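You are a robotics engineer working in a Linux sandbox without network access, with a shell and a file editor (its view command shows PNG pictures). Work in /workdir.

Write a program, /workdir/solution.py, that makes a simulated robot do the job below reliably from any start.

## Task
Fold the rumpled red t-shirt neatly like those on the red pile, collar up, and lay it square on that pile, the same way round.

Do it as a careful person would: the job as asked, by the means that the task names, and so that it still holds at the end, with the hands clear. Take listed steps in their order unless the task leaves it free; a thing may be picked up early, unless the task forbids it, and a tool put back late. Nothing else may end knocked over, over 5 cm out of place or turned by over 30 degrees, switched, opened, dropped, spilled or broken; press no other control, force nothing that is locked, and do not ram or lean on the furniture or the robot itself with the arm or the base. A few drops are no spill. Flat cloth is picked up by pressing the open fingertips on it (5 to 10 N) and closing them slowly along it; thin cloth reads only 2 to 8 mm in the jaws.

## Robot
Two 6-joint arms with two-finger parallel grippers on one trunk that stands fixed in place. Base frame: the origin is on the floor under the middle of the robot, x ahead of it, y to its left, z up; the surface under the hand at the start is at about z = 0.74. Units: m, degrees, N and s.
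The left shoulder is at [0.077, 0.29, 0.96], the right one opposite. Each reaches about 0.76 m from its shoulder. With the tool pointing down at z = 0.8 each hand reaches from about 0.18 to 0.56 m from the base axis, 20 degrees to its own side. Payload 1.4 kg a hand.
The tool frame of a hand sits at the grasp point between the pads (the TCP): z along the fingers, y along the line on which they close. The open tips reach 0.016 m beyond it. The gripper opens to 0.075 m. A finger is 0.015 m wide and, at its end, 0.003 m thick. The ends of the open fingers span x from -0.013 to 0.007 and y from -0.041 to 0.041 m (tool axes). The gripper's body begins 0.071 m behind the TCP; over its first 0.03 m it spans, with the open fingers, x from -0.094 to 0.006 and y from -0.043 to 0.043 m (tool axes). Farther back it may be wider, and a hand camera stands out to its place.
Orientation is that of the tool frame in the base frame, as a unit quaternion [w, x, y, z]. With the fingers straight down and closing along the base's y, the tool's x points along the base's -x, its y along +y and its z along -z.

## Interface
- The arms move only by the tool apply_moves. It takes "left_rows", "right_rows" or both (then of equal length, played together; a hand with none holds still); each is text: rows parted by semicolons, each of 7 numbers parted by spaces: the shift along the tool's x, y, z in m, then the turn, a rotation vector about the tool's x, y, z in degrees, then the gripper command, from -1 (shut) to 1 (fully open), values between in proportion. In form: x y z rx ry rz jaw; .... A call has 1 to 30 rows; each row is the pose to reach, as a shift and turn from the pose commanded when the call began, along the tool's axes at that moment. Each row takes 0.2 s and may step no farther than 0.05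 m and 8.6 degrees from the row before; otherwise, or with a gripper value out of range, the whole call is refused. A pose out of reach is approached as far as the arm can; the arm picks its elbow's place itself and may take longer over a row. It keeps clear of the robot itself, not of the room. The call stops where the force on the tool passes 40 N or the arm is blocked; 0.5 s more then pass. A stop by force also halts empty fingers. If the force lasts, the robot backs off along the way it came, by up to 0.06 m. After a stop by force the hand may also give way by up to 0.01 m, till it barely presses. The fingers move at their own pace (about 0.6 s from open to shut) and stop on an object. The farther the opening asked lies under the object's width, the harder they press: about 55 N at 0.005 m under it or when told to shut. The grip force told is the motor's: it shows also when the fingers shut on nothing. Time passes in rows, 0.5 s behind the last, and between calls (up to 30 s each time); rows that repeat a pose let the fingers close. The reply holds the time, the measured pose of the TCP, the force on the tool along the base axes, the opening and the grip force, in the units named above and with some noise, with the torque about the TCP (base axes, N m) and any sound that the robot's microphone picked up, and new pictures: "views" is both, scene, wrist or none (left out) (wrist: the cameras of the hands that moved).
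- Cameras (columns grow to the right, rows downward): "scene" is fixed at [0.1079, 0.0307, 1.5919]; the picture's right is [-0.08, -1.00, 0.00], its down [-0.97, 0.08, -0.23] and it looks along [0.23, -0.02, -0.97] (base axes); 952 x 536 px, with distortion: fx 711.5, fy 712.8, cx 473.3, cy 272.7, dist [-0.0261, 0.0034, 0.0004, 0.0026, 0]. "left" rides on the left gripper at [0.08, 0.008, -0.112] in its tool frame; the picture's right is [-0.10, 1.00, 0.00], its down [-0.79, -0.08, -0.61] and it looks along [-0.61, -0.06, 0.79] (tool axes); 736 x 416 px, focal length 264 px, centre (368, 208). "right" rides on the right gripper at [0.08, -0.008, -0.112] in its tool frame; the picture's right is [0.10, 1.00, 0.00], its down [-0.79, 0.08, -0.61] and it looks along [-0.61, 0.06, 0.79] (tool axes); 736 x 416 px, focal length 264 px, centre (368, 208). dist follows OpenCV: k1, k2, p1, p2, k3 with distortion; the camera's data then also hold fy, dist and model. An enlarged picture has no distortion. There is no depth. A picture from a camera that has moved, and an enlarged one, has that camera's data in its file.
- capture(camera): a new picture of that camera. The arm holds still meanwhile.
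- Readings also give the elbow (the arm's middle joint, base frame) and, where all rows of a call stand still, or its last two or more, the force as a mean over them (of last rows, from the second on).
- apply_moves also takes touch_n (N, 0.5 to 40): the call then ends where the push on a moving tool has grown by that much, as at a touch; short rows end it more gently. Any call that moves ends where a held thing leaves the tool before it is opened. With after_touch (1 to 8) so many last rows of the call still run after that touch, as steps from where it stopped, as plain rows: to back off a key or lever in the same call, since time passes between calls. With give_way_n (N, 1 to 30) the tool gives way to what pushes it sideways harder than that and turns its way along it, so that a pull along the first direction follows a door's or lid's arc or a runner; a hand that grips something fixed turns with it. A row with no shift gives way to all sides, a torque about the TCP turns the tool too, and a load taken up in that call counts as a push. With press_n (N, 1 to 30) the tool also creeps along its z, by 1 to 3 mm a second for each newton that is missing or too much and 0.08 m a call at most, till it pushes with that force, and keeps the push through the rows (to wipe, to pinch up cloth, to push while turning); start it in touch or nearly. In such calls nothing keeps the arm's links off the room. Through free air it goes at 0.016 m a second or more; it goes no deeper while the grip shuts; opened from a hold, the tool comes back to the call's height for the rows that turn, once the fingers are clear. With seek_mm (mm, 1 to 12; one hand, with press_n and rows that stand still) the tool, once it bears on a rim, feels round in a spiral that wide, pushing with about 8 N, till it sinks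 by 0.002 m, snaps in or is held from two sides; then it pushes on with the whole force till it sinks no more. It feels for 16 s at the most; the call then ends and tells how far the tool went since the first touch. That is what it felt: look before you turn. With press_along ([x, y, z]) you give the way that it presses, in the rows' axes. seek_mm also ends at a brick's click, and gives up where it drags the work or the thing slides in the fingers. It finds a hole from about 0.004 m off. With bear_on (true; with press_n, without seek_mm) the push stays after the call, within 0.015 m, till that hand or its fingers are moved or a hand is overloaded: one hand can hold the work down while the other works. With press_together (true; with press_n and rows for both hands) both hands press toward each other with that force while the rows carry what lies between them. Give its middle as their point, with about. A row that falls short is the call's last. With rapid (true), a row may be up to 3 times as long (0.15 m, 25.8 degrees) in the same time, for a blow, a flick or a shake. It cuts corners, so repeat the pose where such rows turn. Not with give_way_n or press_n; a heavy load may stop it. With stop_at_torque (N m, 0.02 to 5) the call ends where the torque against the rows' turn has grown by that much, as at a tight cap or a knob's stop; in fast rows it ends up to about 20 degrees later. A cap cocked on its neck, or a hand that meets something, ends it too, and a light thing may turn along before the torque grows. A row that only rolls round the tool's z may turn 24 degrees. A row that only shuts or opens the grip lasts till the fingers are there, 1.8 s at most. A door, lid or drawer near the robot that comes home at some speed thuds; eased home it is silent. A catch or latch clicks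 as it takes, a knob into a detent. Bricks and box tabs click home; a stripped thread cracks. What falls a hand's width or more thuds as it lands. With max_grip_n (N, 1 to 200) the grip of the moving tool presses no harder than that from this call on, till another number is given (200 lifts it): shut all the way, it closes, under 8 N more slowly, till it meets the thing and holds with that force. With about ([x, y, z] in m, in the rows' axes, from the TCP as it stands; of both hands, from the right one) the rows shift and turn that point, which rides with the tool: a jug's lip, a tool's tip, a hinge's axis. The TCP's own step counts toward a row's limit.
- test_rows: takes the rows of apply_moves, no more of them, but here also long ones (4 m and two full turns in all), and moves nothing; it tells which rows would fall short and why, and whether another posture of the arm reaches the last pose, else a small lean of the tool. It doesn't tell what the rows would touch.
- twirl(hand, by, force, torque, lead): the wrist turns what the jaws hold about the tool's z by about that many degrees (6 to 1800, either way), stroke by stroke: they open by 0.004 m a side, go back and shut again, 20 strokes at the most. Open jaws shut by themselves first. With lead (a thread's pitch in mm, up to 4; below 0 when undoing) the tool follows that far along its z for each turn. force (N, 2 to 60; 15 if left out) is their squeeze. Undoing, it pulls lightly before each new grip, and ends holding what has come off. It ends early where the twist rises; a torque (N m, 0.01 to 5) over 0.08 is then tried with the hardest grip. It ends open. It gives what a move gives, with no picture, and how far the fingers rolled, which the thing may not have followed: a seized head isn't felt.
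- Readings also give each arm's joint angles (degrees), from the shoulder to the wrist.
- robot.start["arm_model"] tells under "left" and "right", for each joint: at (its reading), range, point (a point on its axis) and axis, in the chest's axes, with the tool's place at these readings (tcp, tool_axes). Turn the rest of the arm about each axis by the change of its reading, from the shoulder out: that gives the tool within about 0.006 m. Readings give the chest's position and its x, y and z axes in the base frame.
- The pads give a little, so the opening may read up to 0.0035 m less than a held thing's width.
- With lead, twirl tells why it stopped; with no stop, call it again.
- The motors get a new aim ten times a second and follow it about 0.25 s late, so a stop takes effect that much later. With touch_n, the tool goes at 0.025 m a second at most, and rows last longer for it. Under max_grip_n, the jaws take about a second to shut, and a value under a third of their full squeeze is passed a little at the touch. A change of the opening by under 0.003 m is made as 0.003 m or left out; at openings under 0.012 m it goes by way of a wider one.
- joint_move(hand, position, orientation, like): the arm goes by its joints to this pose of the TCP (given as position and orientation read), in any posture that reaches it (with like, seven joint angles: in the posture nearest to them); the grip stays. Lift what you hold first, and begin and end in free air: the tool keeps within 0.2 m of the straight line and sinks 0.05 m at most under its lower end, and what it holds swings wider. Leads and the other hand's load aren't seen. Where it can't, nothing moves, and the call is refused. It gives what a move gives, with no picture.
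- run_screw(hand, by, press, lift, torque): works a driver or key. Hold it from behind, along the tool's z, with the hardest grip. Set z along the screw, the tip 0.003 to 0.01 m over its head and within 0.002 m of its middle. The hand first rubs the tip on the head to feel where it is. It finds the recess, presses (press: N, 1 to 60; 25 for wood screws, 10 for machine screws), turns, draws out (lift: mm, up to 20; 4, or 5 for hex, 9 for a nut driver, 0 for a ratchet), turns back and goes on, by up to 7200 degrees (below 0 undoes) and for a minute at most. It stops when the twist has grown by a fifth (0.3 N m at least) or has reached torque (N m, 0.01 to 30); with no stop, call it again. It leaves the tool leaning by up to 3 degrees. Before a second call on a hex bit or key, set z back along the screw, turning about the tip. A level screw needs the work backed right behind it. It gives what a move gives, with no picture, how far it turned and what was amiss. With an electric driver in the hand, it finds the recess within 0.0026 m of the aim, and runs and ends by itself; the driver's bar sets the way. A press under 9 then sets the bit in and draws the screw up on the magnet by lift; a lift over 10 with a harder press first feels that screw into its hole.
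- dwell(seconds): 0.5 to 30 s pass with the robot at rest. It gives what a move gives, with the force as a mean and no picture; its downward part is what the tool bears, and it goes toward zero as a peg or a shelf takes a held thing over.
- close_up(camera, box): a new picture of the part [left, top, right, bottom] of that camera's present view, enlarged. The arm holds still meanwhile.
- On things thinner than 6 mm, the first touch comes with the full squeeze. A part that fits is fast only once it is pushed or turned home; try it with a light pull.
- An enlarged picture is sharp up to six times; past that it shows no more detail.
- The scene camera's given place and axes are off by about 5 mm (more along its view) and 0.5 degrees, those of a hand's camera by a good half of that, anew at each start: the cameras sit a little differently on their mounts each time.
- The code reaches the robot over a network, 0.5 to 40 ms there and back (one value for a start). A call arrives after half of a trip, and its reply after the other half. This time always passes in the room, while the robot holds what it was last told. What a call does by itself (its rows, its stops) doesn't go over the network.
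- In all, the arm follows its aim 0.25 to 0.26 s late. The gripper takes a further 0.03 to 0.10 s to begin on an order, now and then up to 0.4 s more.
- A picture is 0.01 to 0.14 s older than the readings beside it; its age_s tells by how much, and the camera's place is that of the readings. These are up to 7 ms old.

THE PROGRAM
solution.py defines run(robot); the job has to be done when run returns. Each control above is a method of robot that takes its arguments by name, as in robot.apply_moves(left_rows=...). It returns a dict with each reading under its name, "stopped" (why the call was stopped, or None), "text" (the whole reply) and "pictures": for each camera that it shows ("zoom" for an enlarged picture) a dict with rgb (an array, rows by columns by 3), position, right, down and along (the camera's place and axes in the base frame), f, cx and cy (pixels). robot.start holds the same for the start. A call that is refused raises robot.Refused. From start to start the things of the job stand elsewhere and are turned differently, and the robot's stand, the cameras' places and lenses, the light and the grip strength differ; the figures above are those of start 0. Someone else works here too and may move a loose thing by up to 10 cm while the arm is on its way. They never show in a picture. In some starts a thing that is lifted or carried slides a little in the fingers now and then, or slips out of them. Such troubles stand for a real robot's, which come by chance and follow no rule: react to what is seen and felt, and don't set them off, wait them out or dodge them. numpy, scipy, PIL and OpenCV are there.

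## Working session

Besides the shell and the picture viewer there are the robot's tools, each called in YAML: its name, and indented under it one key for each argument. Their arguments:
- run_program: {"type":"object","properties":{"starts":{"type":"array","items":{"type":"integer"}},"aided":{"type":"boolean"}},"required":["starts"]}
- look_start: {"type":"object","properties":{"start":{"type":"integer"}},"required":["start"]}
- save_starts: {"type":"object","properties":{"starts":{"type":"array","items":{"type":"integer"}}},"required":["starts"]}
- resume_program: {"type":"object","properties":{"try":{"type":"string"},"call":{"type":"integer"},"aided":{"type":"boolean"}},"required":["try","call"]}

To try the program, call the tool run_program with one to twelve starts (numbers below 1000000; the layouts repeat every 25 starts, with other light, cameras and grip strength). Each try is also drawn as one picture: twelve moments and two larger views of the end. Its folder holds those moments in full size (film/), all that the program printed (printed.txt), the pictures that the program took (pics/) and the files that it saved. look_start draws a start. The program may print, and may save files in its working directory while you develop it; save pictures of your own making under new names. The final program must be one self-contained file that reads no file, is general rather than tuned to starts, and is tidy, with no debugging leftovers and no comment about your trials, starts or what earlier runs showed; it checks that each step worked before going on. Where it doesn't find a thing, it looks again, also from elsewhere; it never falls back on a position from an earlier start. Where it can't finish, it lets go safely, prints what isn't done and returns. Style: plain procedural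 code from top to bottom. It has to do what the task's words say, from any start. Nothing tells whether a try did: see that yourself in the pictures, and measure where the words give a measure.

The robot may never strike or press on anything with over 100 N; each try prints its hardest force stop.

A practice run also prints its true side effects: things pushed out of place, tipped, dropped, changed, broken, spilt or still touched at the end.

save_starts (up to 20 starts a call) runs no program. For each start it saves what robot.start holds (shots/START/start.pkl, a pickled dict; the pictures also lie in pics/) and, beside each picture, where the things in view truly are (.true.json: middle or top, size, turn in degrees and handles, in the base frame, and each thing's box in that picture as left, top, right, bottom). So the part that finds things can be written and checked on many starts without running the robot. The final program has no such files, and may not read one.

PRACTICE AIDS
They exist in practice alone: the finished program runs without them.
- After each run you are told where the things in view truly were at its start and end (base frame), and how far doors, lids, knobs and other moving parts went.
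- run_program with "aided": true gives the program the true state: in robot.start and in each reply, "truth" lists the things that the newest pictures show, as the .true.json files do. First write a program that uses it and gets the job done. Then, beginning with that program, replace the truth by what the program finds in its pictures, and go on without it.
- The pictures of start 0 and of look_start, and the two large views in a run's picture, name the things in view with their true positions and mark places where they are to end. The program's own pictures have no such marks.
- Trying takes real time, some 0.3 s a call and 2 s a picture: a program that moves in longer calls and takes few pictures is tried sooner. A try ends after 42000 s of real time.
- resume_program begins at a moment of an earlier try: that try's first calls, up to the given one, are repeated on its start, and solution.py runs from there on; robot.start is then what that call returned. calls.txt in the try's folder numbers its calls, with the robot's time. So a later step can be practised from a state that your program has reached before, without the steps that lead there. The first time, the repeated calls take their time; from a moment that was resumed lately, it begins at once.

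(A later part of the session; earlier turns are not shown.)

```bash
cd /workdir; cat src/d_see.py src/e_find.py
```

```text
# ---------------------------------------------------------------- pictures

def disc(radius):
    return cv2.getStructuringElement(cv2.MORPH_ELLIPSE, (2 * radius + 1, 2 * radius + 1))


def grown(mask, radius):
    return cv2.dilate(mask.astype(np.uint8), disc(radius)) > 0


def shrunk(mask, radius):
    return cv2.erode(mask.astype(np.uint8), disc(radius), borderValue=0) > 0


def patches(mask, least_area):
    """The connected parts of a chart's mask with their holes filled, the largest first."""
    borders = cv2.findContours(mask.astype(np.uint8), cv2.RETR_EXTERNAL, cv2.CHAIN_APPROX_SIMPLE)[0]
    borders = sorted((b for b in borders if cv2.contourArea(b) * CELL**2 > least_area), key=cv2.contourArea)
    return [cv2.fillPoly(np.zeros(mask.shape, np.uint8), [b], 1) > 0 for b in borders[::-1]]


def area(mask):
    return np.count_nonzero(mask) * CELL**2


def value_at(chart, points):
    cells = np.clip(np.rint((points - GRID[0, 0]) / CELL).astype(int), 0, np.array(chart.shape) - 1)
    return chart[cells[..., 0], cells[..., 1]]


def camera_axes(picture):
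    return np.array([picture["right"], picture["down"], picture["along"]])


def project(picture, points):
    """The column, row and depth at which points appear in a picture."""
    x, y, depth = np.moveaxis(((points - picture["position"]) @ camera_axes(picture).T).astype(np.float32), -1, 0)
    x, y = (np.clip(v / np.maximum(depth, 1e-4), -2, 2) for v in (x, y))
    k1, k2, p1, p2, k3 = picture.get("dist", np.zeros(5))
    r = x * x + y * y
    gain = 1 + r * (k1 + r * (k2 + r * k3))
    x, y = x * gain + 2 * p1 * x * y + p2 * (r + 2 * x * x), y * gain + p1 * (r + 2 * y * y) + 2 * p2 * x * y
    return picture["f"] * x + picture["cx"], picture.get("fy", picture["f"]) * y + picture["cy"], depth


def from_above(picture, image, height):
    """An image of the picture's size, charted as if all in it lay at that height over the table."""
    columns, rows, _ = project(picture, np.dstack([GRID, np.full(GRID.shape[:2], TABLE + height)]))
    return cv2.remap(image, columns.astype(np.float32), rows.astype(np.float32), cv2.INTER_NEAREST)


def behind_gripper(column, row, opening):
    """By how many pixels a place in a hand's picture lies within the outline of its own gripper."""
    halves = np.array([-150, 14, 52, 90, 160]) + opening * np.array([-900, 950, 1350, 1700, 700])
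    return np.minimum(np.interp(row, [0, 160, 225, 285, 310], halves) - np.abs(column - 368), row - 160)


def sort_colours(picture, camera):
    """What each pixel shows. The shirt's front is red; its back and its sleeves are pale."""
    red, green, blue = np.moveaxis(np.log(cv2.GaussianBlur(picture["rgb"].astype(np.float32), (0, 0), 1) + 4), -1, 0)
    redness = red - green - 0.55 * (green - blue)
    kinds = np.full(red.shape, OTHER, np.uint8)
    cloth = redness > 0.2 + np.maximum(green - blue - 0.4, 0) + 0.5 * np.maximum(3.4 - red, 0)
    if cloth.any():
        kinds[cloth] = PALE
        level = np.percentile(redness[cloth], 70)
        level = max(level, 0.85 * state["first red"].setdefault(camera, level))
        kinds[cloth & (cv2.blur(redness, (3, 3)) > 0.72 * level)] = RED
    kinds[blue - green > 0.03] = BLUE
    for hand in HANDS:
        if hand == camera:
            kinds[behind_gripper(*np.indices(kinds.shape)[::-1], state["reply"][hand + "_width"]) > 0] = UNSEEN
            continue
        for column, row, depth, radius in zip(*project(picture, arm_shape(hand, measured(hand))[1][0]), RADII):
            if depth > 0.08:
                cv2.circle(kinds, (int(column), int(row)), int(picture["f"] * (radius + 0.012) / depth), UNSEEN, -1)
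    return kinds


def take_picture(camera):
    reply = state["robot"].capture(camera=camera)
    picture = dict(reply["pictures"][camera])
    state["truth"] = reply.get("truth") or state.get("truth")  # dbg
    picture["kinds"] = sort_colours(picture, camera)
    if camera == "scene": state["scene"] = {k: v for k, v in picture.items() if k not in ("rgb", "kinds")}  # dbg
    state["last"] = picture  # dbg
    return picture


def chart_of(picture, height=0.006):
    return from_above(picture, picture["kinds"], height)


def overlook(hand, frame, size):
    """A pose from which the hand's camera sees a rectangle on the table, from as nearly above it as it can."""
    place, view, focal = state["mounts"][hand]
    leans = LEANS[length(LEANS) < 65]
    yaws = bearing(hand, frame) + np.arange(-105, 106, 15)
    poses = np.array([(0, 0, 0, yaw, *lean, 0) for yaw in yaws for lean in leans])
    axes = tool_axes(poses)
    marks = out_of(frame, [size * (i, j) for i in np.linspace(-0.5, 0.5, 5) for j in np.linspace(-0.5, 0.5, 5)])
    found = []
    for back, height in ((0, 0.42), (0.07, 0.42), (0.14, 0.4), (0.21, 0.38)):
        eye = np.r_[out_of(frame, [-back, 0]), TABLE + height]
        x, y, depth = np.moveaxis((np.c_[marks, np.full(len(marks), TABLE + 0.04)] - eye) @ axes @ view.T, -1, 0)
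        column, row = 368 + focal * x / np.maximum(depth, 0.01), 208 + focal * y / np.maximum(depth, 0.01)
        free = np.min([-behind_gripper(column, row, 0), row, 416 - row, 350 - np.abs(column - 368)], (0, 2))
        poses[:, :3] = eye - axes @ place
        cost = np.maximum(22 - free, 0) / 5 + np.maximum(0.015 - clearance(hand, poses), 0) * 2000 + back * 15
        cost += length(poses[:, 4:6]) / 60 + np.abs(poses[:, 3] - state[hand][3]) / 200
        found.append((cost.min(), poses[cost.argmin()].copy()))
    return min(found, key=lambda f: f[0])[1]


def edges(mask, seen):
    """The (row, column) places along a mask's edge where both sides are seen, and the way outward at each."""
    soft = cv2.GaussianBlur(mask.astype(np.float32), (0, 0), 1.2)
    at = np.nonzero((soft > 0.5) & ~shrunk(soft > 0.5, 1) & shrunk(seen, 5))
    outward = -unit(np.stack([slope[at] for slope in np.gradient(soft)], -1))
    return np.stack(at, -1) + outward / 2, outward


def corrected(picture, tip, error):
    """A hand's picture with its camera turned about the fingertips and shifted."""
    turn = Rotation.from_rotvec(error[3:]).as_matrix()
    axes = {name: turn @ picture[name] for name in ("right", "down", "along")}
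    return dict(picture, position=tip + turn @ (picture["position"] - tip) + error[:3], **axes)


def landing(picture, pixels):
    """Where the rays through (row, column) places meet cloth that lies on the table."""
    slopes = (pixels[:, ::-1] - [picture["cx"], picture["cy"]]) / picture["f"]
    rays = np.c_[slopes, np.ones(len(slopes))] @ camera_axes(picture)
    return picture["position"][:2] + rays[:, :2] * (picture["position"][2] - TABLE - 0.006) / np.maximum(-rays[:, 2:], 0.01)


def by_pile(picture, points, margin):
    """Whether places on the table lie at the pile, or behind it as the picture sees them."""
    eye = picture["position"]
    on_sight_line = points + (eye[:2] - points) * PILE_HEIGHT / (eye[2] - TABLE)
    return inside(state["pile"], FOLDED_SIZE, np.array([points, on_sight_line])).max(0) > -margin


def register(hand, picture, chart):
    """Fits the cloth's edges in a hand's picture to the chart: the hand's error, and the share of edges that fit."""
    cells, normals = edges(chart >= PALE, chart != UNSEEN)
    marks = GRID[0, 0] + cells * CELL
    cloth, light = picture["kinds"] >= PALE, cv2.blur(picture["rgb"][..., 0], (5, 5))
    dark = shrunk(~cloth & (light < 0.33 * np.percentile(light, 95)), 6)
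    pixels, outward = edges(cloth & grown(shrunk(cloth, 6), 12), (picture["kinds"] != UNSEEN) & ~grown(dark, 6))
    tip, eye = measured(hand)[:3], picture["position"]
    spots = landing(picture, pixels)
    steep = length(spots - eye[:2]) < 2.5 * (eye[2] - TABLE)
    free = ~by_pile(picture, spots - state["offset"], 0.03) & (inside(state["table"], TABLE_SIZE, spots) > 0)
    chosen = np.flatnonzero(steep & free)[::2]
    expected, spread = np.r_[-state["offset"], 0, 0, 0, 0], np.array([state["doubt"]] * 2 + [0.004] + [0.05] * 3)
    if len(chosen) < 30 or len(marks) < 30:
        return expected, 0
    pixels, outward, error = pixels[chosen], outward[chosen], expected
    tree = cKDTree(np.c_[marks, 0.02 * normals])
    for gate in np.geomspace(0.03, 0.004, 14):
        spots = landing(corrected(picture, tip, error), pixels)
        steps = landing(corrected(picture, tip, error), pixels + outward) - spots
        nearest = tree.query(np.c_[spots, 0.02 * unit(steps)])[1]
        normal, miss = normals[nearest], spots - marks[nearest]
        charted = value_at(chart, spots) != UNSEEN
        slant = np.abs((normal * (spots - eye[:2])).sum(1)) / (eye[2] - TABLE)
        weight = charted * np.sqrt(np.minimum(length(steps), 0.002) / 0.01) / (0.0015 + 0.004 * slant + 0.01 * length(spots - tip[:2]))
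        weight /= 1 + (length(miss) / gate) ** 2
        moved = [landing(corrected(picture, tip, error + 1e-4 * e), pixels) - spots for e in np.eye(6)]
        slopes = (np.array(moved) * normal).sum(-1).T / 1e-4
        system = np.vstack([slopes * weight[:, None], np.diag(1 / spread)])
        wanted = np.r_[-(miss * normal).sum(1) * weight, (expected - error) / spread]
        error = error + np.linalg.lstsq(system, wanted, rcond=None)[0]
    return error, np.count_nonzero(charted & (length(miss) < 0.005 + 0.006 * slant)) / max(np.count_nonzero(charted), 30)


# ---------------------------------------------------------------- the pile and the table

def find_print(chart, garment):
    """The frame of the boat on a garment, at its hull and headed for the collar, and how much of it shows."""
    hulls = patches(garment & (chart == BLUE), 0.0003)
    if not hulls:
        return None, 0
    hull = GRID[hulls[0]]
    white = GRID[garment & (chart == OTHER)] - hull.mean(0)
    white = white[length(white) < 0.09]
    if len(white) < 150:
        return None, 0
    up = np.linalg.eigh(np.cov(hull.T))[1][:, 0]
    up *= np.sign(up @ white.mean(0))
    return np.r_[hull.mean(0), heading(up)], (len(hull) + len(white)) * CELL**2 / PRINT_AREA


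def find_pile(picture):
    """The frame of the pile's top shirt as a picture shows it, or None."""
    chart = chart_of(picture, PILE_HEIGHT)
    near = length(GRID - state["pile"][:2]) < 0.22 if "pile" in state else True
    for patch in patches((chart >= PALE) & near, 0.012):
        boat, shown = find_print(chart, patch)
        if shown > 0.75 and area(patch) < 0.055:
            return ahead_of(boat, HULL_TO_MIDDLE)
    return None


def follow_pile(scene):
    """Notes where the pile is now, if the scene picture shows it."""
    pile = find_pile(scene)
    if pile is not None and length((pile - state["pile"]) / [1, 1, 200]) < 0.14:
        state["pile"] = pile


def feel_for_pile():
    """Looks at the pile's print from just above it, and gives its middle as the hands reckon places."""
    pile = state["pile"]
    middle = pile[:2] + state["offset"]
    for _ in range(3):
        wish = np.r_[middle - 0.035 * way(pile[2]), TABLE + PILE_HEIGHT + 0.045, pile[2], 0, 0, 0]
        travel(stance({"right": wish})[0])
        chart = chart_of(take_picture("right"), PILE_HEIGHT)
        hulls = patches((chart == BLUE) & (length(GRID - middle + HULL_TO_MIDDLE * way(pile[2])) < 0.1), 0.0002)
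        if not hulls:
            break
        guess, middle = middle, GRID[hulls[0]].mean(0) + HULL_TO_MIDDLE * way(pile[2])
        dbg("pile felt", guess, middle, area(hulls[0]), (chart[grown(hulls[0], 2)] == UNSEEN).any())  # dbg
        if not (chart[grown(hulls[0], 2)] == UNSEEN).any():
            break
    return middle


def search_pile(scene):
    """Looks with the hands' cameras at places beside the shirt that the scene camera misses."""
    chart = chart_of(scene)
    cloth = patches(chart >= PALE, 0.012)
    centre = GRID[cloth[0] if cloth else chart != UNSEEN].mean(0)
    places = [centre + reach * way(angle) for angle, reach in ((-90, 0.3), (0, 0), (-45, 0.3), (90, 0.3), (45, 0.3))]
    for place in sorted(places, key=lambda p: (chart[length(GRID - p) < 0.16] != UNSEEN).all()):
        hand = "left" if place[1] > 0.1 else "right"
        travel({hand: overlook(hand, np.r_[place, bearing(hand, place)], np.array([0.26, 0.3]))})
        pile = find_pile(take_picture(hand))
        dbg("search", place, pile)  # dbg
        if pile is not None:
            return pile
        park()
    return None


def find_table(scene, guess):
    """Fits the table's outline, which is brighter than what surrounds it, near a guess."""
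    bright = np.log(cv2.GaussianBlur(scene["rgb"].astype(np.float32), (0, 0), 1.5)[..., :2].mean(-1) + 20)
    chart = chart_of(scene, 0)
    usable = shrunk((chart != UNSEEN) & (chart != RED), 6) & ((GRID[..., 0] > 0.235) | (np.abs(GRID[..., 1]) > 0.52))
    slopes = np.stack(np.gradient(from_above(scene, bright, 0)), -1)
    usable &= length(slopes) > 0.008
    places, slopes = GRID[usable], slopes[usable] / np.maximum(length(slopes[usable]), 0.03)[:, None]
    shifts = np.arange(-0.14, 0.14, 0.004)
    found = []
    for angle in guess[2] + np.arange(-9, 9.1, 0.5):
        frame = np.r_[guess[:2], angle]
        at, rise = into(frame, places), slopes @ way([angle, angle + 90]).T
        score, shift = 0, np.zeros(2)
        for axis in (0, 1):
            votes = -60 * np.abs(shifts[1:] - 0.002)
            for side in (1, -1):
                weights = np.maximum(-side * rise[:, axis] - np.abs(rise[:, 1 - axis]), 0)
                weights *= np.abs(at[:, 1 - axis]) < TABLE_SIZE[1 - axis] / 2
                counts = np.histogram(at[:, axis] - side * TABLE_SIZE[axis] / 2, shifts, weights=weights)[0]
                votes = votes + np.convolve(counts, [0.25, 0.5, 0.25], "same")
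            score, shift[axis] = score + votes.max(), shifts[votes.argmax()] + 0.002
        found.append((score, np.r_[out_of(frame, shift), angle]))
    return max(found, key=lambda f: f[0])[1]


def survey():
    """Finds the pile and the table that it lies on."""
    park()
    scene = take_picture("scene")
    pile = seen_from_above = find_pile(scene)
    if pile is None:
        pile = search_pile(scene)
    if pile is None:
        return False
    state["pile"] = pile
    state["table"] = find_table(scene, np.r_[out_of(pile, PILE_TO_TABLE_MIDDLE), pile[2]])
    if seen_from_above is None:
        pile[2] = state["table"][2]
        pile[:2] = feel_for_pile()
        state["table"] = find_table(scene, np.r_[out_of(pile, PILE_TO_TABLE_MIDDLE), pile[2]])
    in_view = from_above(scene, np.ones(scene["kinds"].shape, np.uint8), 0)
    state["in view"] = CELL * (cv2.distanceTransform(in_view, cv2.DIST_L2, 3) - cv2.distanceTransform(1 - in_view, cv2.DIST_L2, 3))
    dbg("pile", pile, "table", state["table"], into(state["table"], pile[:2]))  # dbg
    return True


# ---------------------------------------------------------------- the shirt

def chart_beside_pile(picture):
    """A chart of the table in which the pile, and what it hides, counts as unseen."""
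    return np.where(by_pile(picture, GRID, 0.012), UNSEEN, chart_of(picture))


def look():
    """Charts the shirt with the arms out of the way. A hand's camera adds what the scene camera misses."""
    park()
    scene = take_picture("scene")
    if not state["covered"]:
        follow_pile(scene)
    chart = chart_beside_pile(scene)
    on_table = inside(state["table"], TABLE_SIZE, GRID)
    for looks in range(3):
        found = patches(grown(shrunk((chart >= BLUE) & (on_table > -0.02), 1), 1) & grown(chart >= PALE, 8), 0.012)
        hidden = (chart == UNSEEN) & (on_table > 0.01) & (inside(state["pile"], FOLDED_SIZE, GRID) < -0.05)
        missing = GRID[hidden & grown(found[0], 2)] if found else GRID[shrunk(hidden, 25) & (GRID[..., 0] > 0.2)]
        if len(missing) < 50 or looks == 2:
            break
        place = missing[length(missing - missing[0]) < 0.35].mean(0)
        hand = "left" if place[1] > 0 else "right"
        travel({hand: overlook(hand, np.r_[place, bearing(hand, place)], np.array([0.22, 0.22]))})
        picture = take_picture(hand)
        error, fit = register(hand, picture, chart)
        dbg("filled in", hand, place, error[:3], np.degrees(error[3:]).round(1), round(fit, 2))  # dbg
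        chart = np.where(chart == UNSEEN, chart_beside_pile(corrected(picture, measured(hand)[:3], error)), chart)
    keep("look", chart=chart, mask=found[0] if found else None)  # dbg
    return describe(chart, found[0]) if found else None


def section(places, axis, at):
    """Where places begin and end along the line on which the coordinate of that axis has this value."""
    on_line = places[np.abs(places[:, axis] - at) < 0.003, 1 - axis]
    return np.array([on_line.min() - 0.001, on_line.max() + 0.001]) if len(on_line) else np.zeros(2)


def describe(chart, mask):
    """The shirt's outline and pale parts. Where its front shows, also its frame: the hull, the way to the neck."""
    pale = [GRID[patch] for patch in patches(grown(shrunk(mask & (chart == PALE), 2), 2), 0.0002)]
    shirt = {"chart": chart, "mask": mask, "points": GRID[mask], "pale": pale, "frame": None, "neck": None}
    boat, shown = find_print(chart, mask)
    if shown < 0.45:
        boat, shown = find_print(chart, patches(shrunk(grown(mask, 16), 16) | mask, 0)[0])
    if shown < 0.45:
        return shirt
    necks = [part for part in pale if length(into(boat, part.mean(0)) - [0.16, 0]) < 0.05 and len(part) < 1000]
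    if necks:
        shirt["neck"] = necks[0].mean(0)
        shirt["pale"] = [part for part in pale if part is not necks[0]]
    return dict(shirt, frame=boat)


def sections_in_view(shirt, frame, stations):
    """Those of the distances ahead at which both rims of the shirt are seen, and where the rims lie there."""
    places = into(frame, shirt["points"])
    rims = np.array([section(places, 0, at) for at in stations])
    outside = out_of(frame, np.dstack([np.c_[stations, stations], rims + [-0.005, 0.005]]))
    seen = (value_at(shirt["chart"], outside) != UNSEEN).all(1)
    return (stations[seen], rims[seen]) if seen.sum() > 2 else (stations, rims)


def straightened(shirt, stations):
    """A frame along the middle of the shirt's outline at these distances ahead of the hull, and the shirt in it."""
    frame = shirt["frame"]
    for _ in range(2):
        seen, rims = sections_in_view(shirt, frame, stations)
        slope, aside = np.polyfit(seen, rims.mean(1), 1)
        frame = np.r_[out_of(frame, [0, aside]), frame[2] + np.degrees(np.arctan(slope))]
    return frame, into(frame, shirt["points"])
```

```bash
cd /workdir; cat src/f_plan.py
```

```text
# ---------------------------------------------------------------- where to lay the shirt

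def lack(room, scale=0.012):
    """A cost that is small where there is room to spare and grows fast where it is lacking."""
    return (1.5 * np.logaddexp(0, -room / scale)) ** 2


def reach_cost(hand, points, height=0.0, yaw=None):
    """How hard it is to get the fingertips to places. With a yaw, they are to pinch there."""
    radius = length(points - BASE[hand][:2])
    cost = lack(radius - 0.14 - 0.15 * height) + lack(points[..., 0] - 0.205)
    if yaw is None:
        return cost + lack(0.755 - np.hypot(radius, TABLE + height - BASE[hand][2])) + lack(from_wall(points) - 0.005)
    askew = np.abs(wrap(yaw - bearing(hand, points), 180))
    cost += np.min([(turn / 15) ** 2 + lack(0.535 + 0.125 * np.cos(np.radians(askew - turn)) - radius) for turn in (0, 15, 30, 45)], 0)
    cost += lack(-inside(state["pile"], FOLDED_SIZE, points) - 0.035) + lack(inside(state["table"], TABLE_SIZE, points) - 0.015)
    return cost + lack(from_wall(points) - 0.07 - 0.05 * np.abs(np.sin(np.radians(yaw - state["table"][2]))))


def pair_cost(left, right, height=0.0, yaw=None):
    """The same for both hands. Each has to stay on its own side of the other's arm, or low under its elbow."""
    cost, crossed = 0, True
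    for hand, own, other in (("left", left, right), ("right", right, left)):
        along, between = unit(own - BASE[hand][:2]), other - own
        aside = SIDE[hand] * (along[..., 1] * between[..., 0] - along[..., 0] * between[..., 1])
        beyond = (along * between).sum(-1)
        beside = lack(np.hypot(aside, np.maximum(beyond, 0)) - np.minimum(0.15, 0.7 * length(between)))
        under = np.where((beyond < -0.3) & (height < 0.17), 3 + lack(aside + 0.06), np.inf)
        cost = cost + reach_cost(hand, own, height, yaw) + np.minimum(beside, under)
        crossed = crossed & (aside < 0) & (beside < under)
    return cost + 100 * crossed


def frame_between(points):
    """The frame midway between the hands' places that has the left one to its left."""
    return np.r_[(points["left"][:2] + points["right"][:2]) / 2, wrap(heading(points["left"] - points["right"]) - 90)]


def berth():
    """Where the pile has to lie for the left hand to reach its far edge: where it is, or farther to the left."""
    pile, shifts = state["pile"], np.arange(0, 0.26, 0.01)
    corners = out_of(pile, np.c_[np.full(len(shifts), ONTO_PILE[0][0]), shifts + 0.05])
    radii = length(corners - BASE["left"][:2])
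    return np.r_[out_of(pile, [0, shifts[np.argmin(np.abs(radii - 0.74))] * (radii[0] > 0.783)]), pile[2]]


def plan(points, lay, side, next_grips, upper="left"):
    """Where to end a lay begun at the places, so that the shirt lies free, in view and in reach for a next grip, and the cost."""
    start, held = frame_between(points), length((points["left"] - points["right"])[:2])
    frames = np.mgrid[0.21:0.74:0.015, -0.36:0.5:0.02, -97.5:98:7.5].reshape(3, -1).T
    frames = frames[inside(state["table"], TABLE_SIZE, frames[:, :2]) > 0]
    ahead, aside = side * way(frames[:, 2]), way(frames[:, 2] + 90)
    turn = np.abs(wrap(frames[:, 2] - start[2]))
    cost = (turn / 90) ** 2 + lack(100 - turn, 8)
    for toward, height, _ in (lay["path"][0], max(lay["path"][1:]), lay["path"][-1]):
        middle = frames[:, :2] + toward * ahead
        spans = (held, min(held + 0.1, lay["span"])) if lay is BY_RIM else [lay["span"]]
        cost += np.max([pair_cost(middle + span / 2 * aside, middle - span / 2 * aside, height) for span in spans], 0)
    frames, ahead, aside, cost = (values[cost < cost.min() + 25] for values in (frames, ahead, aside, cost))
    places = [frames[:, :2] + toward * ahead + left * aside for toward, left in lay["covers"]]
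    middle = np.mean(places, 0)
    cost += (length(middle - state["table"][:2]) / 0.25) ** 2
    pile = state["pile"]
    if lay is TO_AND_FRO:
        pile = berth()
        collar = frames[:, 2] + 90 * SIDE[upper]
        askew, roll = np.abs(wrap(collar - pile[2])), np.abs(wrap(collar - 90 - bearing("right", middle)))
        cost += (askew / 40) ** 2 + lack(80 - askew, 8) + np.minimum(((roll - 108) / 12) ** 2, 3)
        cost += lack(0.56 - length(middle + 0.12 * way(collar - 90) - BASE["right"][:2]))
    for place in places:
        on_pile = np.maximum(*inside(pile, FOLDED_SIZE, np.array([place, (place + middle) / 2])))
        cost += np.minimum(lack(-on_pile - 0.015), 5 + 250 * np.maximum(on_pile, 0) if lay in (BY_CORNERS, BY_CUFFS, BY_RIM) else 60)
        cost += lack(from_wall(place) - 0.01)
        cost += 0.3 * lack(inside(state["table"], TABLE_SIZE, place)) + 0.03 * lack(value_at(state["in view"], place), 0.03)
    choices = []
    for grips in next_grips:
        left, right = (frames[:, :2] + toward * ahead + left * aside for toward, left in grips[:2])
        choices.append(1.5 * pair_cost(left, right, 0, frames[:, 2] + side * grips[2]))
    cost += np.min(choices, 0) if choices else 0
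    dbg("plan", start, "->", frames[cost.argmin()], "side", side, "cost", cost.min().round(1))  # dbg
    return frames[cost.argmin()], cost.min()


def assign(pairs, yaw=None):
    """Of pairs of places, the easiest to pinch, shared out among the hands, and its cost."""
    choices = [dict(zip(HANDS, pair[::order])) for pair in pairs for order in (1, -1)]
    costs = [pair_cost(c["left"], c["right"], 0, frame_between(c)[2] if yaw is None else yaw) for c in choices]
    return choices[int(np.argmin(costs))], min(costs)


# ---------------------------------------------------------------- taking the shirt up and laying it down

def grip_stance(points, yaw, opening, later, give=20, inward=(0, 0), floor=0):
    """Pinching poses at the places, each hand that way round which also suits the later (frame, height, span)s, and their cost."""
    middle = np.mean(list(points.values()), 0)
    leans = {hand: lean * unit(middle - points[hand]) for hand, lean in zip(points, inward)}
    found = []
    for flips in np.ndindex(*[2] * len(points)):
        yaws = {hand: yaw + 180 * flip for hand, flip in zip(points, flips)}
        goals, strain = stance({h: pose_at(points[h], floor, yaws[h], opening, leans[h]) for h in points}, level=True, give=give)
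        cost = strain
        for frame, height, span in later if strain < 80 else ():
            tilts = {hand: (yaws[hand] - frame_between(points)[2], 0, 0) for hand in HANDS}
            cost += 0.5 * min(stance(side_by_side(frame, height, span, tilts), give=give)[1], 60)
        found.append((cost + 100 * (strain >= 80), strain, goals))
    cost, strain, goals = min(found, key=lambda f: f[0])
    dbg("stance", {h: g[3:6].round() for h, g in goals.items()}, [(round(float(f[0])), round(float(f[1]))) for f in found])  # dbg
    return goals if strain < 55 else None, cost


def aim(chart, points, goals):
    """Hovers over the goals and corrects their places and tilts by the hands' own pictures. Fails if the shirt has been moved."""
    hovers = {hand: pose_at(points[hand], 0.06, goal[3], goal[6]) for hand, goal in goals.items()}
    if len(hovers) == 2:
        across = points["left"] - points["right"]
        for hand in HANDS:
            hovers[hand][:2] += SIDE[hand] * max(0.11 - length(across) / 2, 0) * unit(across)
    if not travel(stance(hovers)[0]):
        return False
    offsets = {}
    for hand in goals:
        picture = take_picture(hand)
        error, fit = register(hand, picture, chart)
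        keep("aim", hand=hand, picture=picture, chart=chart, point=points[hand])  # dbg
        dbg("register", hand, "offset", -error[:3], np.degrees(error[3:]).round(1), "fit", round(fit, 2))  # dbg
        if fit > 0.55 and length(error[:2] + state["offset"]) < 0.05:
            offsets[hand] = -error[:2]
            yaw = goals[hand][3]
            goals[hand][4:6] -= np.clip(0.8 * np.degrees(error[3:5]) @ way(yaw), -4, 4) * way(yaw + 90)
    state["misfits"] = 0 if offsets else state["misfits"] + 1
    if offsets:
        state["offset"] = state["offset"] + np.clip(np.mean(list(offsets.values()), 0) - state["offset"], -state["doubt"], state["doubt"])
        state["doubt"] = max(0.7 * state["doubt"], 0.006)
    for hand, goal in goals.items():
        state["bias"][hand][:2] = np.clip(offsets.get(hand, state["offset"]) - state["offset"], -0.015, 0.015)
        goal[:2] = points[hand] + state["offset"] + state["bias"][hand][:2] - 0.00015 * goal[4:6]
    return state["misfits"] != 1


def gather(goals, middle, needs):
    """Pinches till each hand holds the thickness of cloth that it needs.

    After a miss, a hand tries nearer to the cloth's middle. Hands that are in each other's way try farther apart.
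    """
    hands = list(goals)
    move(raised(goals, 0.05))
    for tries_left in (2, 1, 0):
        heights = pinch(goals, 16 if max(needs.values()) > TWO_LAYERS else 10)
        if not heights:
            for hand, goal in goals.items():
                goal[:2] += 0.007 * SIDE[hand] * unit((state["left"] - state["right"])[:2])
            continue
        for hand, height in heights.items():
            state["bias"][hand][2] = np.clip(1.4 * (height - 0.004), -0.01, 0.014) if height < 0.025 else 0
        move(raised(goals, 0.025, 0))
        goals = {h: goals[h] for h in goals if not holds(h) or state["reply"][h + "_width"] < needs[h]}
        if not goals or not tries_left:
            break
        for hand, goal in goals.items():
            goal[:2] += 0.007 * (not holds(hand)) * unit(middle - goal[:2])
            goal[6] = min(goal[6] + 0.01, 0.06)
        move(raised(goals, 0.012, 0), raised(goals, 0.018, 0.03), raised(goals, 0.026))
    return all(map(holds, hands))


def grasp(shirt, points, goals, **needs):
    """Takes the shirt at the places, and tells whether the hands hold it."""
    if goals is None or not (aim(shirt["chart"], points, goals) or any(map(holds, HANDS))):
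        return False
    return gather(goals, shirt["points"].mean(0), {hand: needs.get(hand, EMPTY_JAWS) for hand in goals})


def side_by_side(frame, height, span, tilts, rise=0.0):
    """Wished poses for hands that hold cloth on either side of a frame, the left one higher by the rise.

    A hand's tilt is its yaw and leans in the frame. Each makes up for its own bias, as seen and felt at its last pinch.
    """
    wishes = {}
    for hand, side in SIDE.items():
        yaw, lean = frame[2] + tilts[hand][0], out_of(frame * [0, 0, 1], tilts[hand][1:])
        wishes[hand] = pose_at(out_of(frame, [0, side * span / 2]), height + side * rise / 2, yaw, 0, lean)
        wishes[hand][:3] += state["bias"][hand]
    return wishes


def hold():
    """The frame between the hands, their distance and their tilts in that frame."""
    points = {hand: state[hand][:2] - state["offset"] - state["bias"][hand][:2] for hand in HANDS}
    frame = frame_between(points)
    tilts = {hand: np.r_[state[hand][3] - frame[2], into(frame * [0, 0, 1], state[hand][4:6])] for hand in HANDS}
    return frame, length(points["left"] - points["right"]), tilts


def hang_and_lay(lay, end, side):
    """Lifts the shirt till it hangs taut between the hands, and draws it onto the table along the lay's path.

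    Hands that hold a fold line come down with the leans of their pinches, so that its ends are not bent.
    """
    start, span, tilts = hold()
    if lay is not TO_AND_FRO:
        tilts = {hand: tilt * [1, 0, 0] for hand, tilt in tilts.items()}
    toward, height, rise = lay["path"][0]
    top = ahead_of(end, side * toward)
    span = max(span, 0.335) if lay is BY_CORNERS else span + 0.01 * (lay is TO_AND_FRO)
    halfway = start + np.r_[(top - start)[:2], wrap(top[2] - start[2])] / 2
    wishes = [side_by_side(halfway, 0.58 * height, span, tilts), side_by_side(top, height, span, tilts, rise)]
    if (move(*stances(wishes)) or move(*stances(wishes[1:]))) and all(map(holds, HANDS)):
        span = tauten(min(lay["span"], span + 0.1) if lay is BY_RIM else lay["span"] + 0.01 * (lay is not BY_CORNERS))
    legs = stances(side_by_side(ahead_of(end, side * toward), height, span, tilts, rise) for toward, height, rise in lay["path"])
    legs[:0] = legs[:1] * 3
    for skipped in (0, 4, -2, -1):
        if not any(map(holds, HANDS)) or move(*legs[skipped:]) or state["left"][2] < TABLE + 0.06:
            break


def relay(shirt, points, yaw, opening, lay, side, end, **needs):
    """Takes the shirt up at two places and lays it down anew. Tells whether the hands could get to them."""
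    later = [(ahead_of(end, side * toward), height, lay["span"]) for toward, height, _ in (lay["path"][0], lay["path"][-1])]
    goals = grip_stance(points, yaw, opening, later)[0]
    if goals is None:
        return False
    if lay is TO_AND_FRO:
        # Fingers that lean across the fold line clamp the cloth behind their tips.
        points = {hand: points[hand] + 0.0005 * (goals[hand][4:6] @ way(yaw + 90)) * way(yaw + 90) for hand in HANDS}
    if grasp(shirt, points, goals, **needs):
        hang_and_lay(lay, end, side)
    let_go()
    return True


def trailing_side(points, shirt):
    """On which side of the line between the hands most of the shirt lies: 1 beyond it, -1 before it."""
    return 1 if into(frame_between(points), shirt["points"].mean(0))[0] > 0 else -1
```

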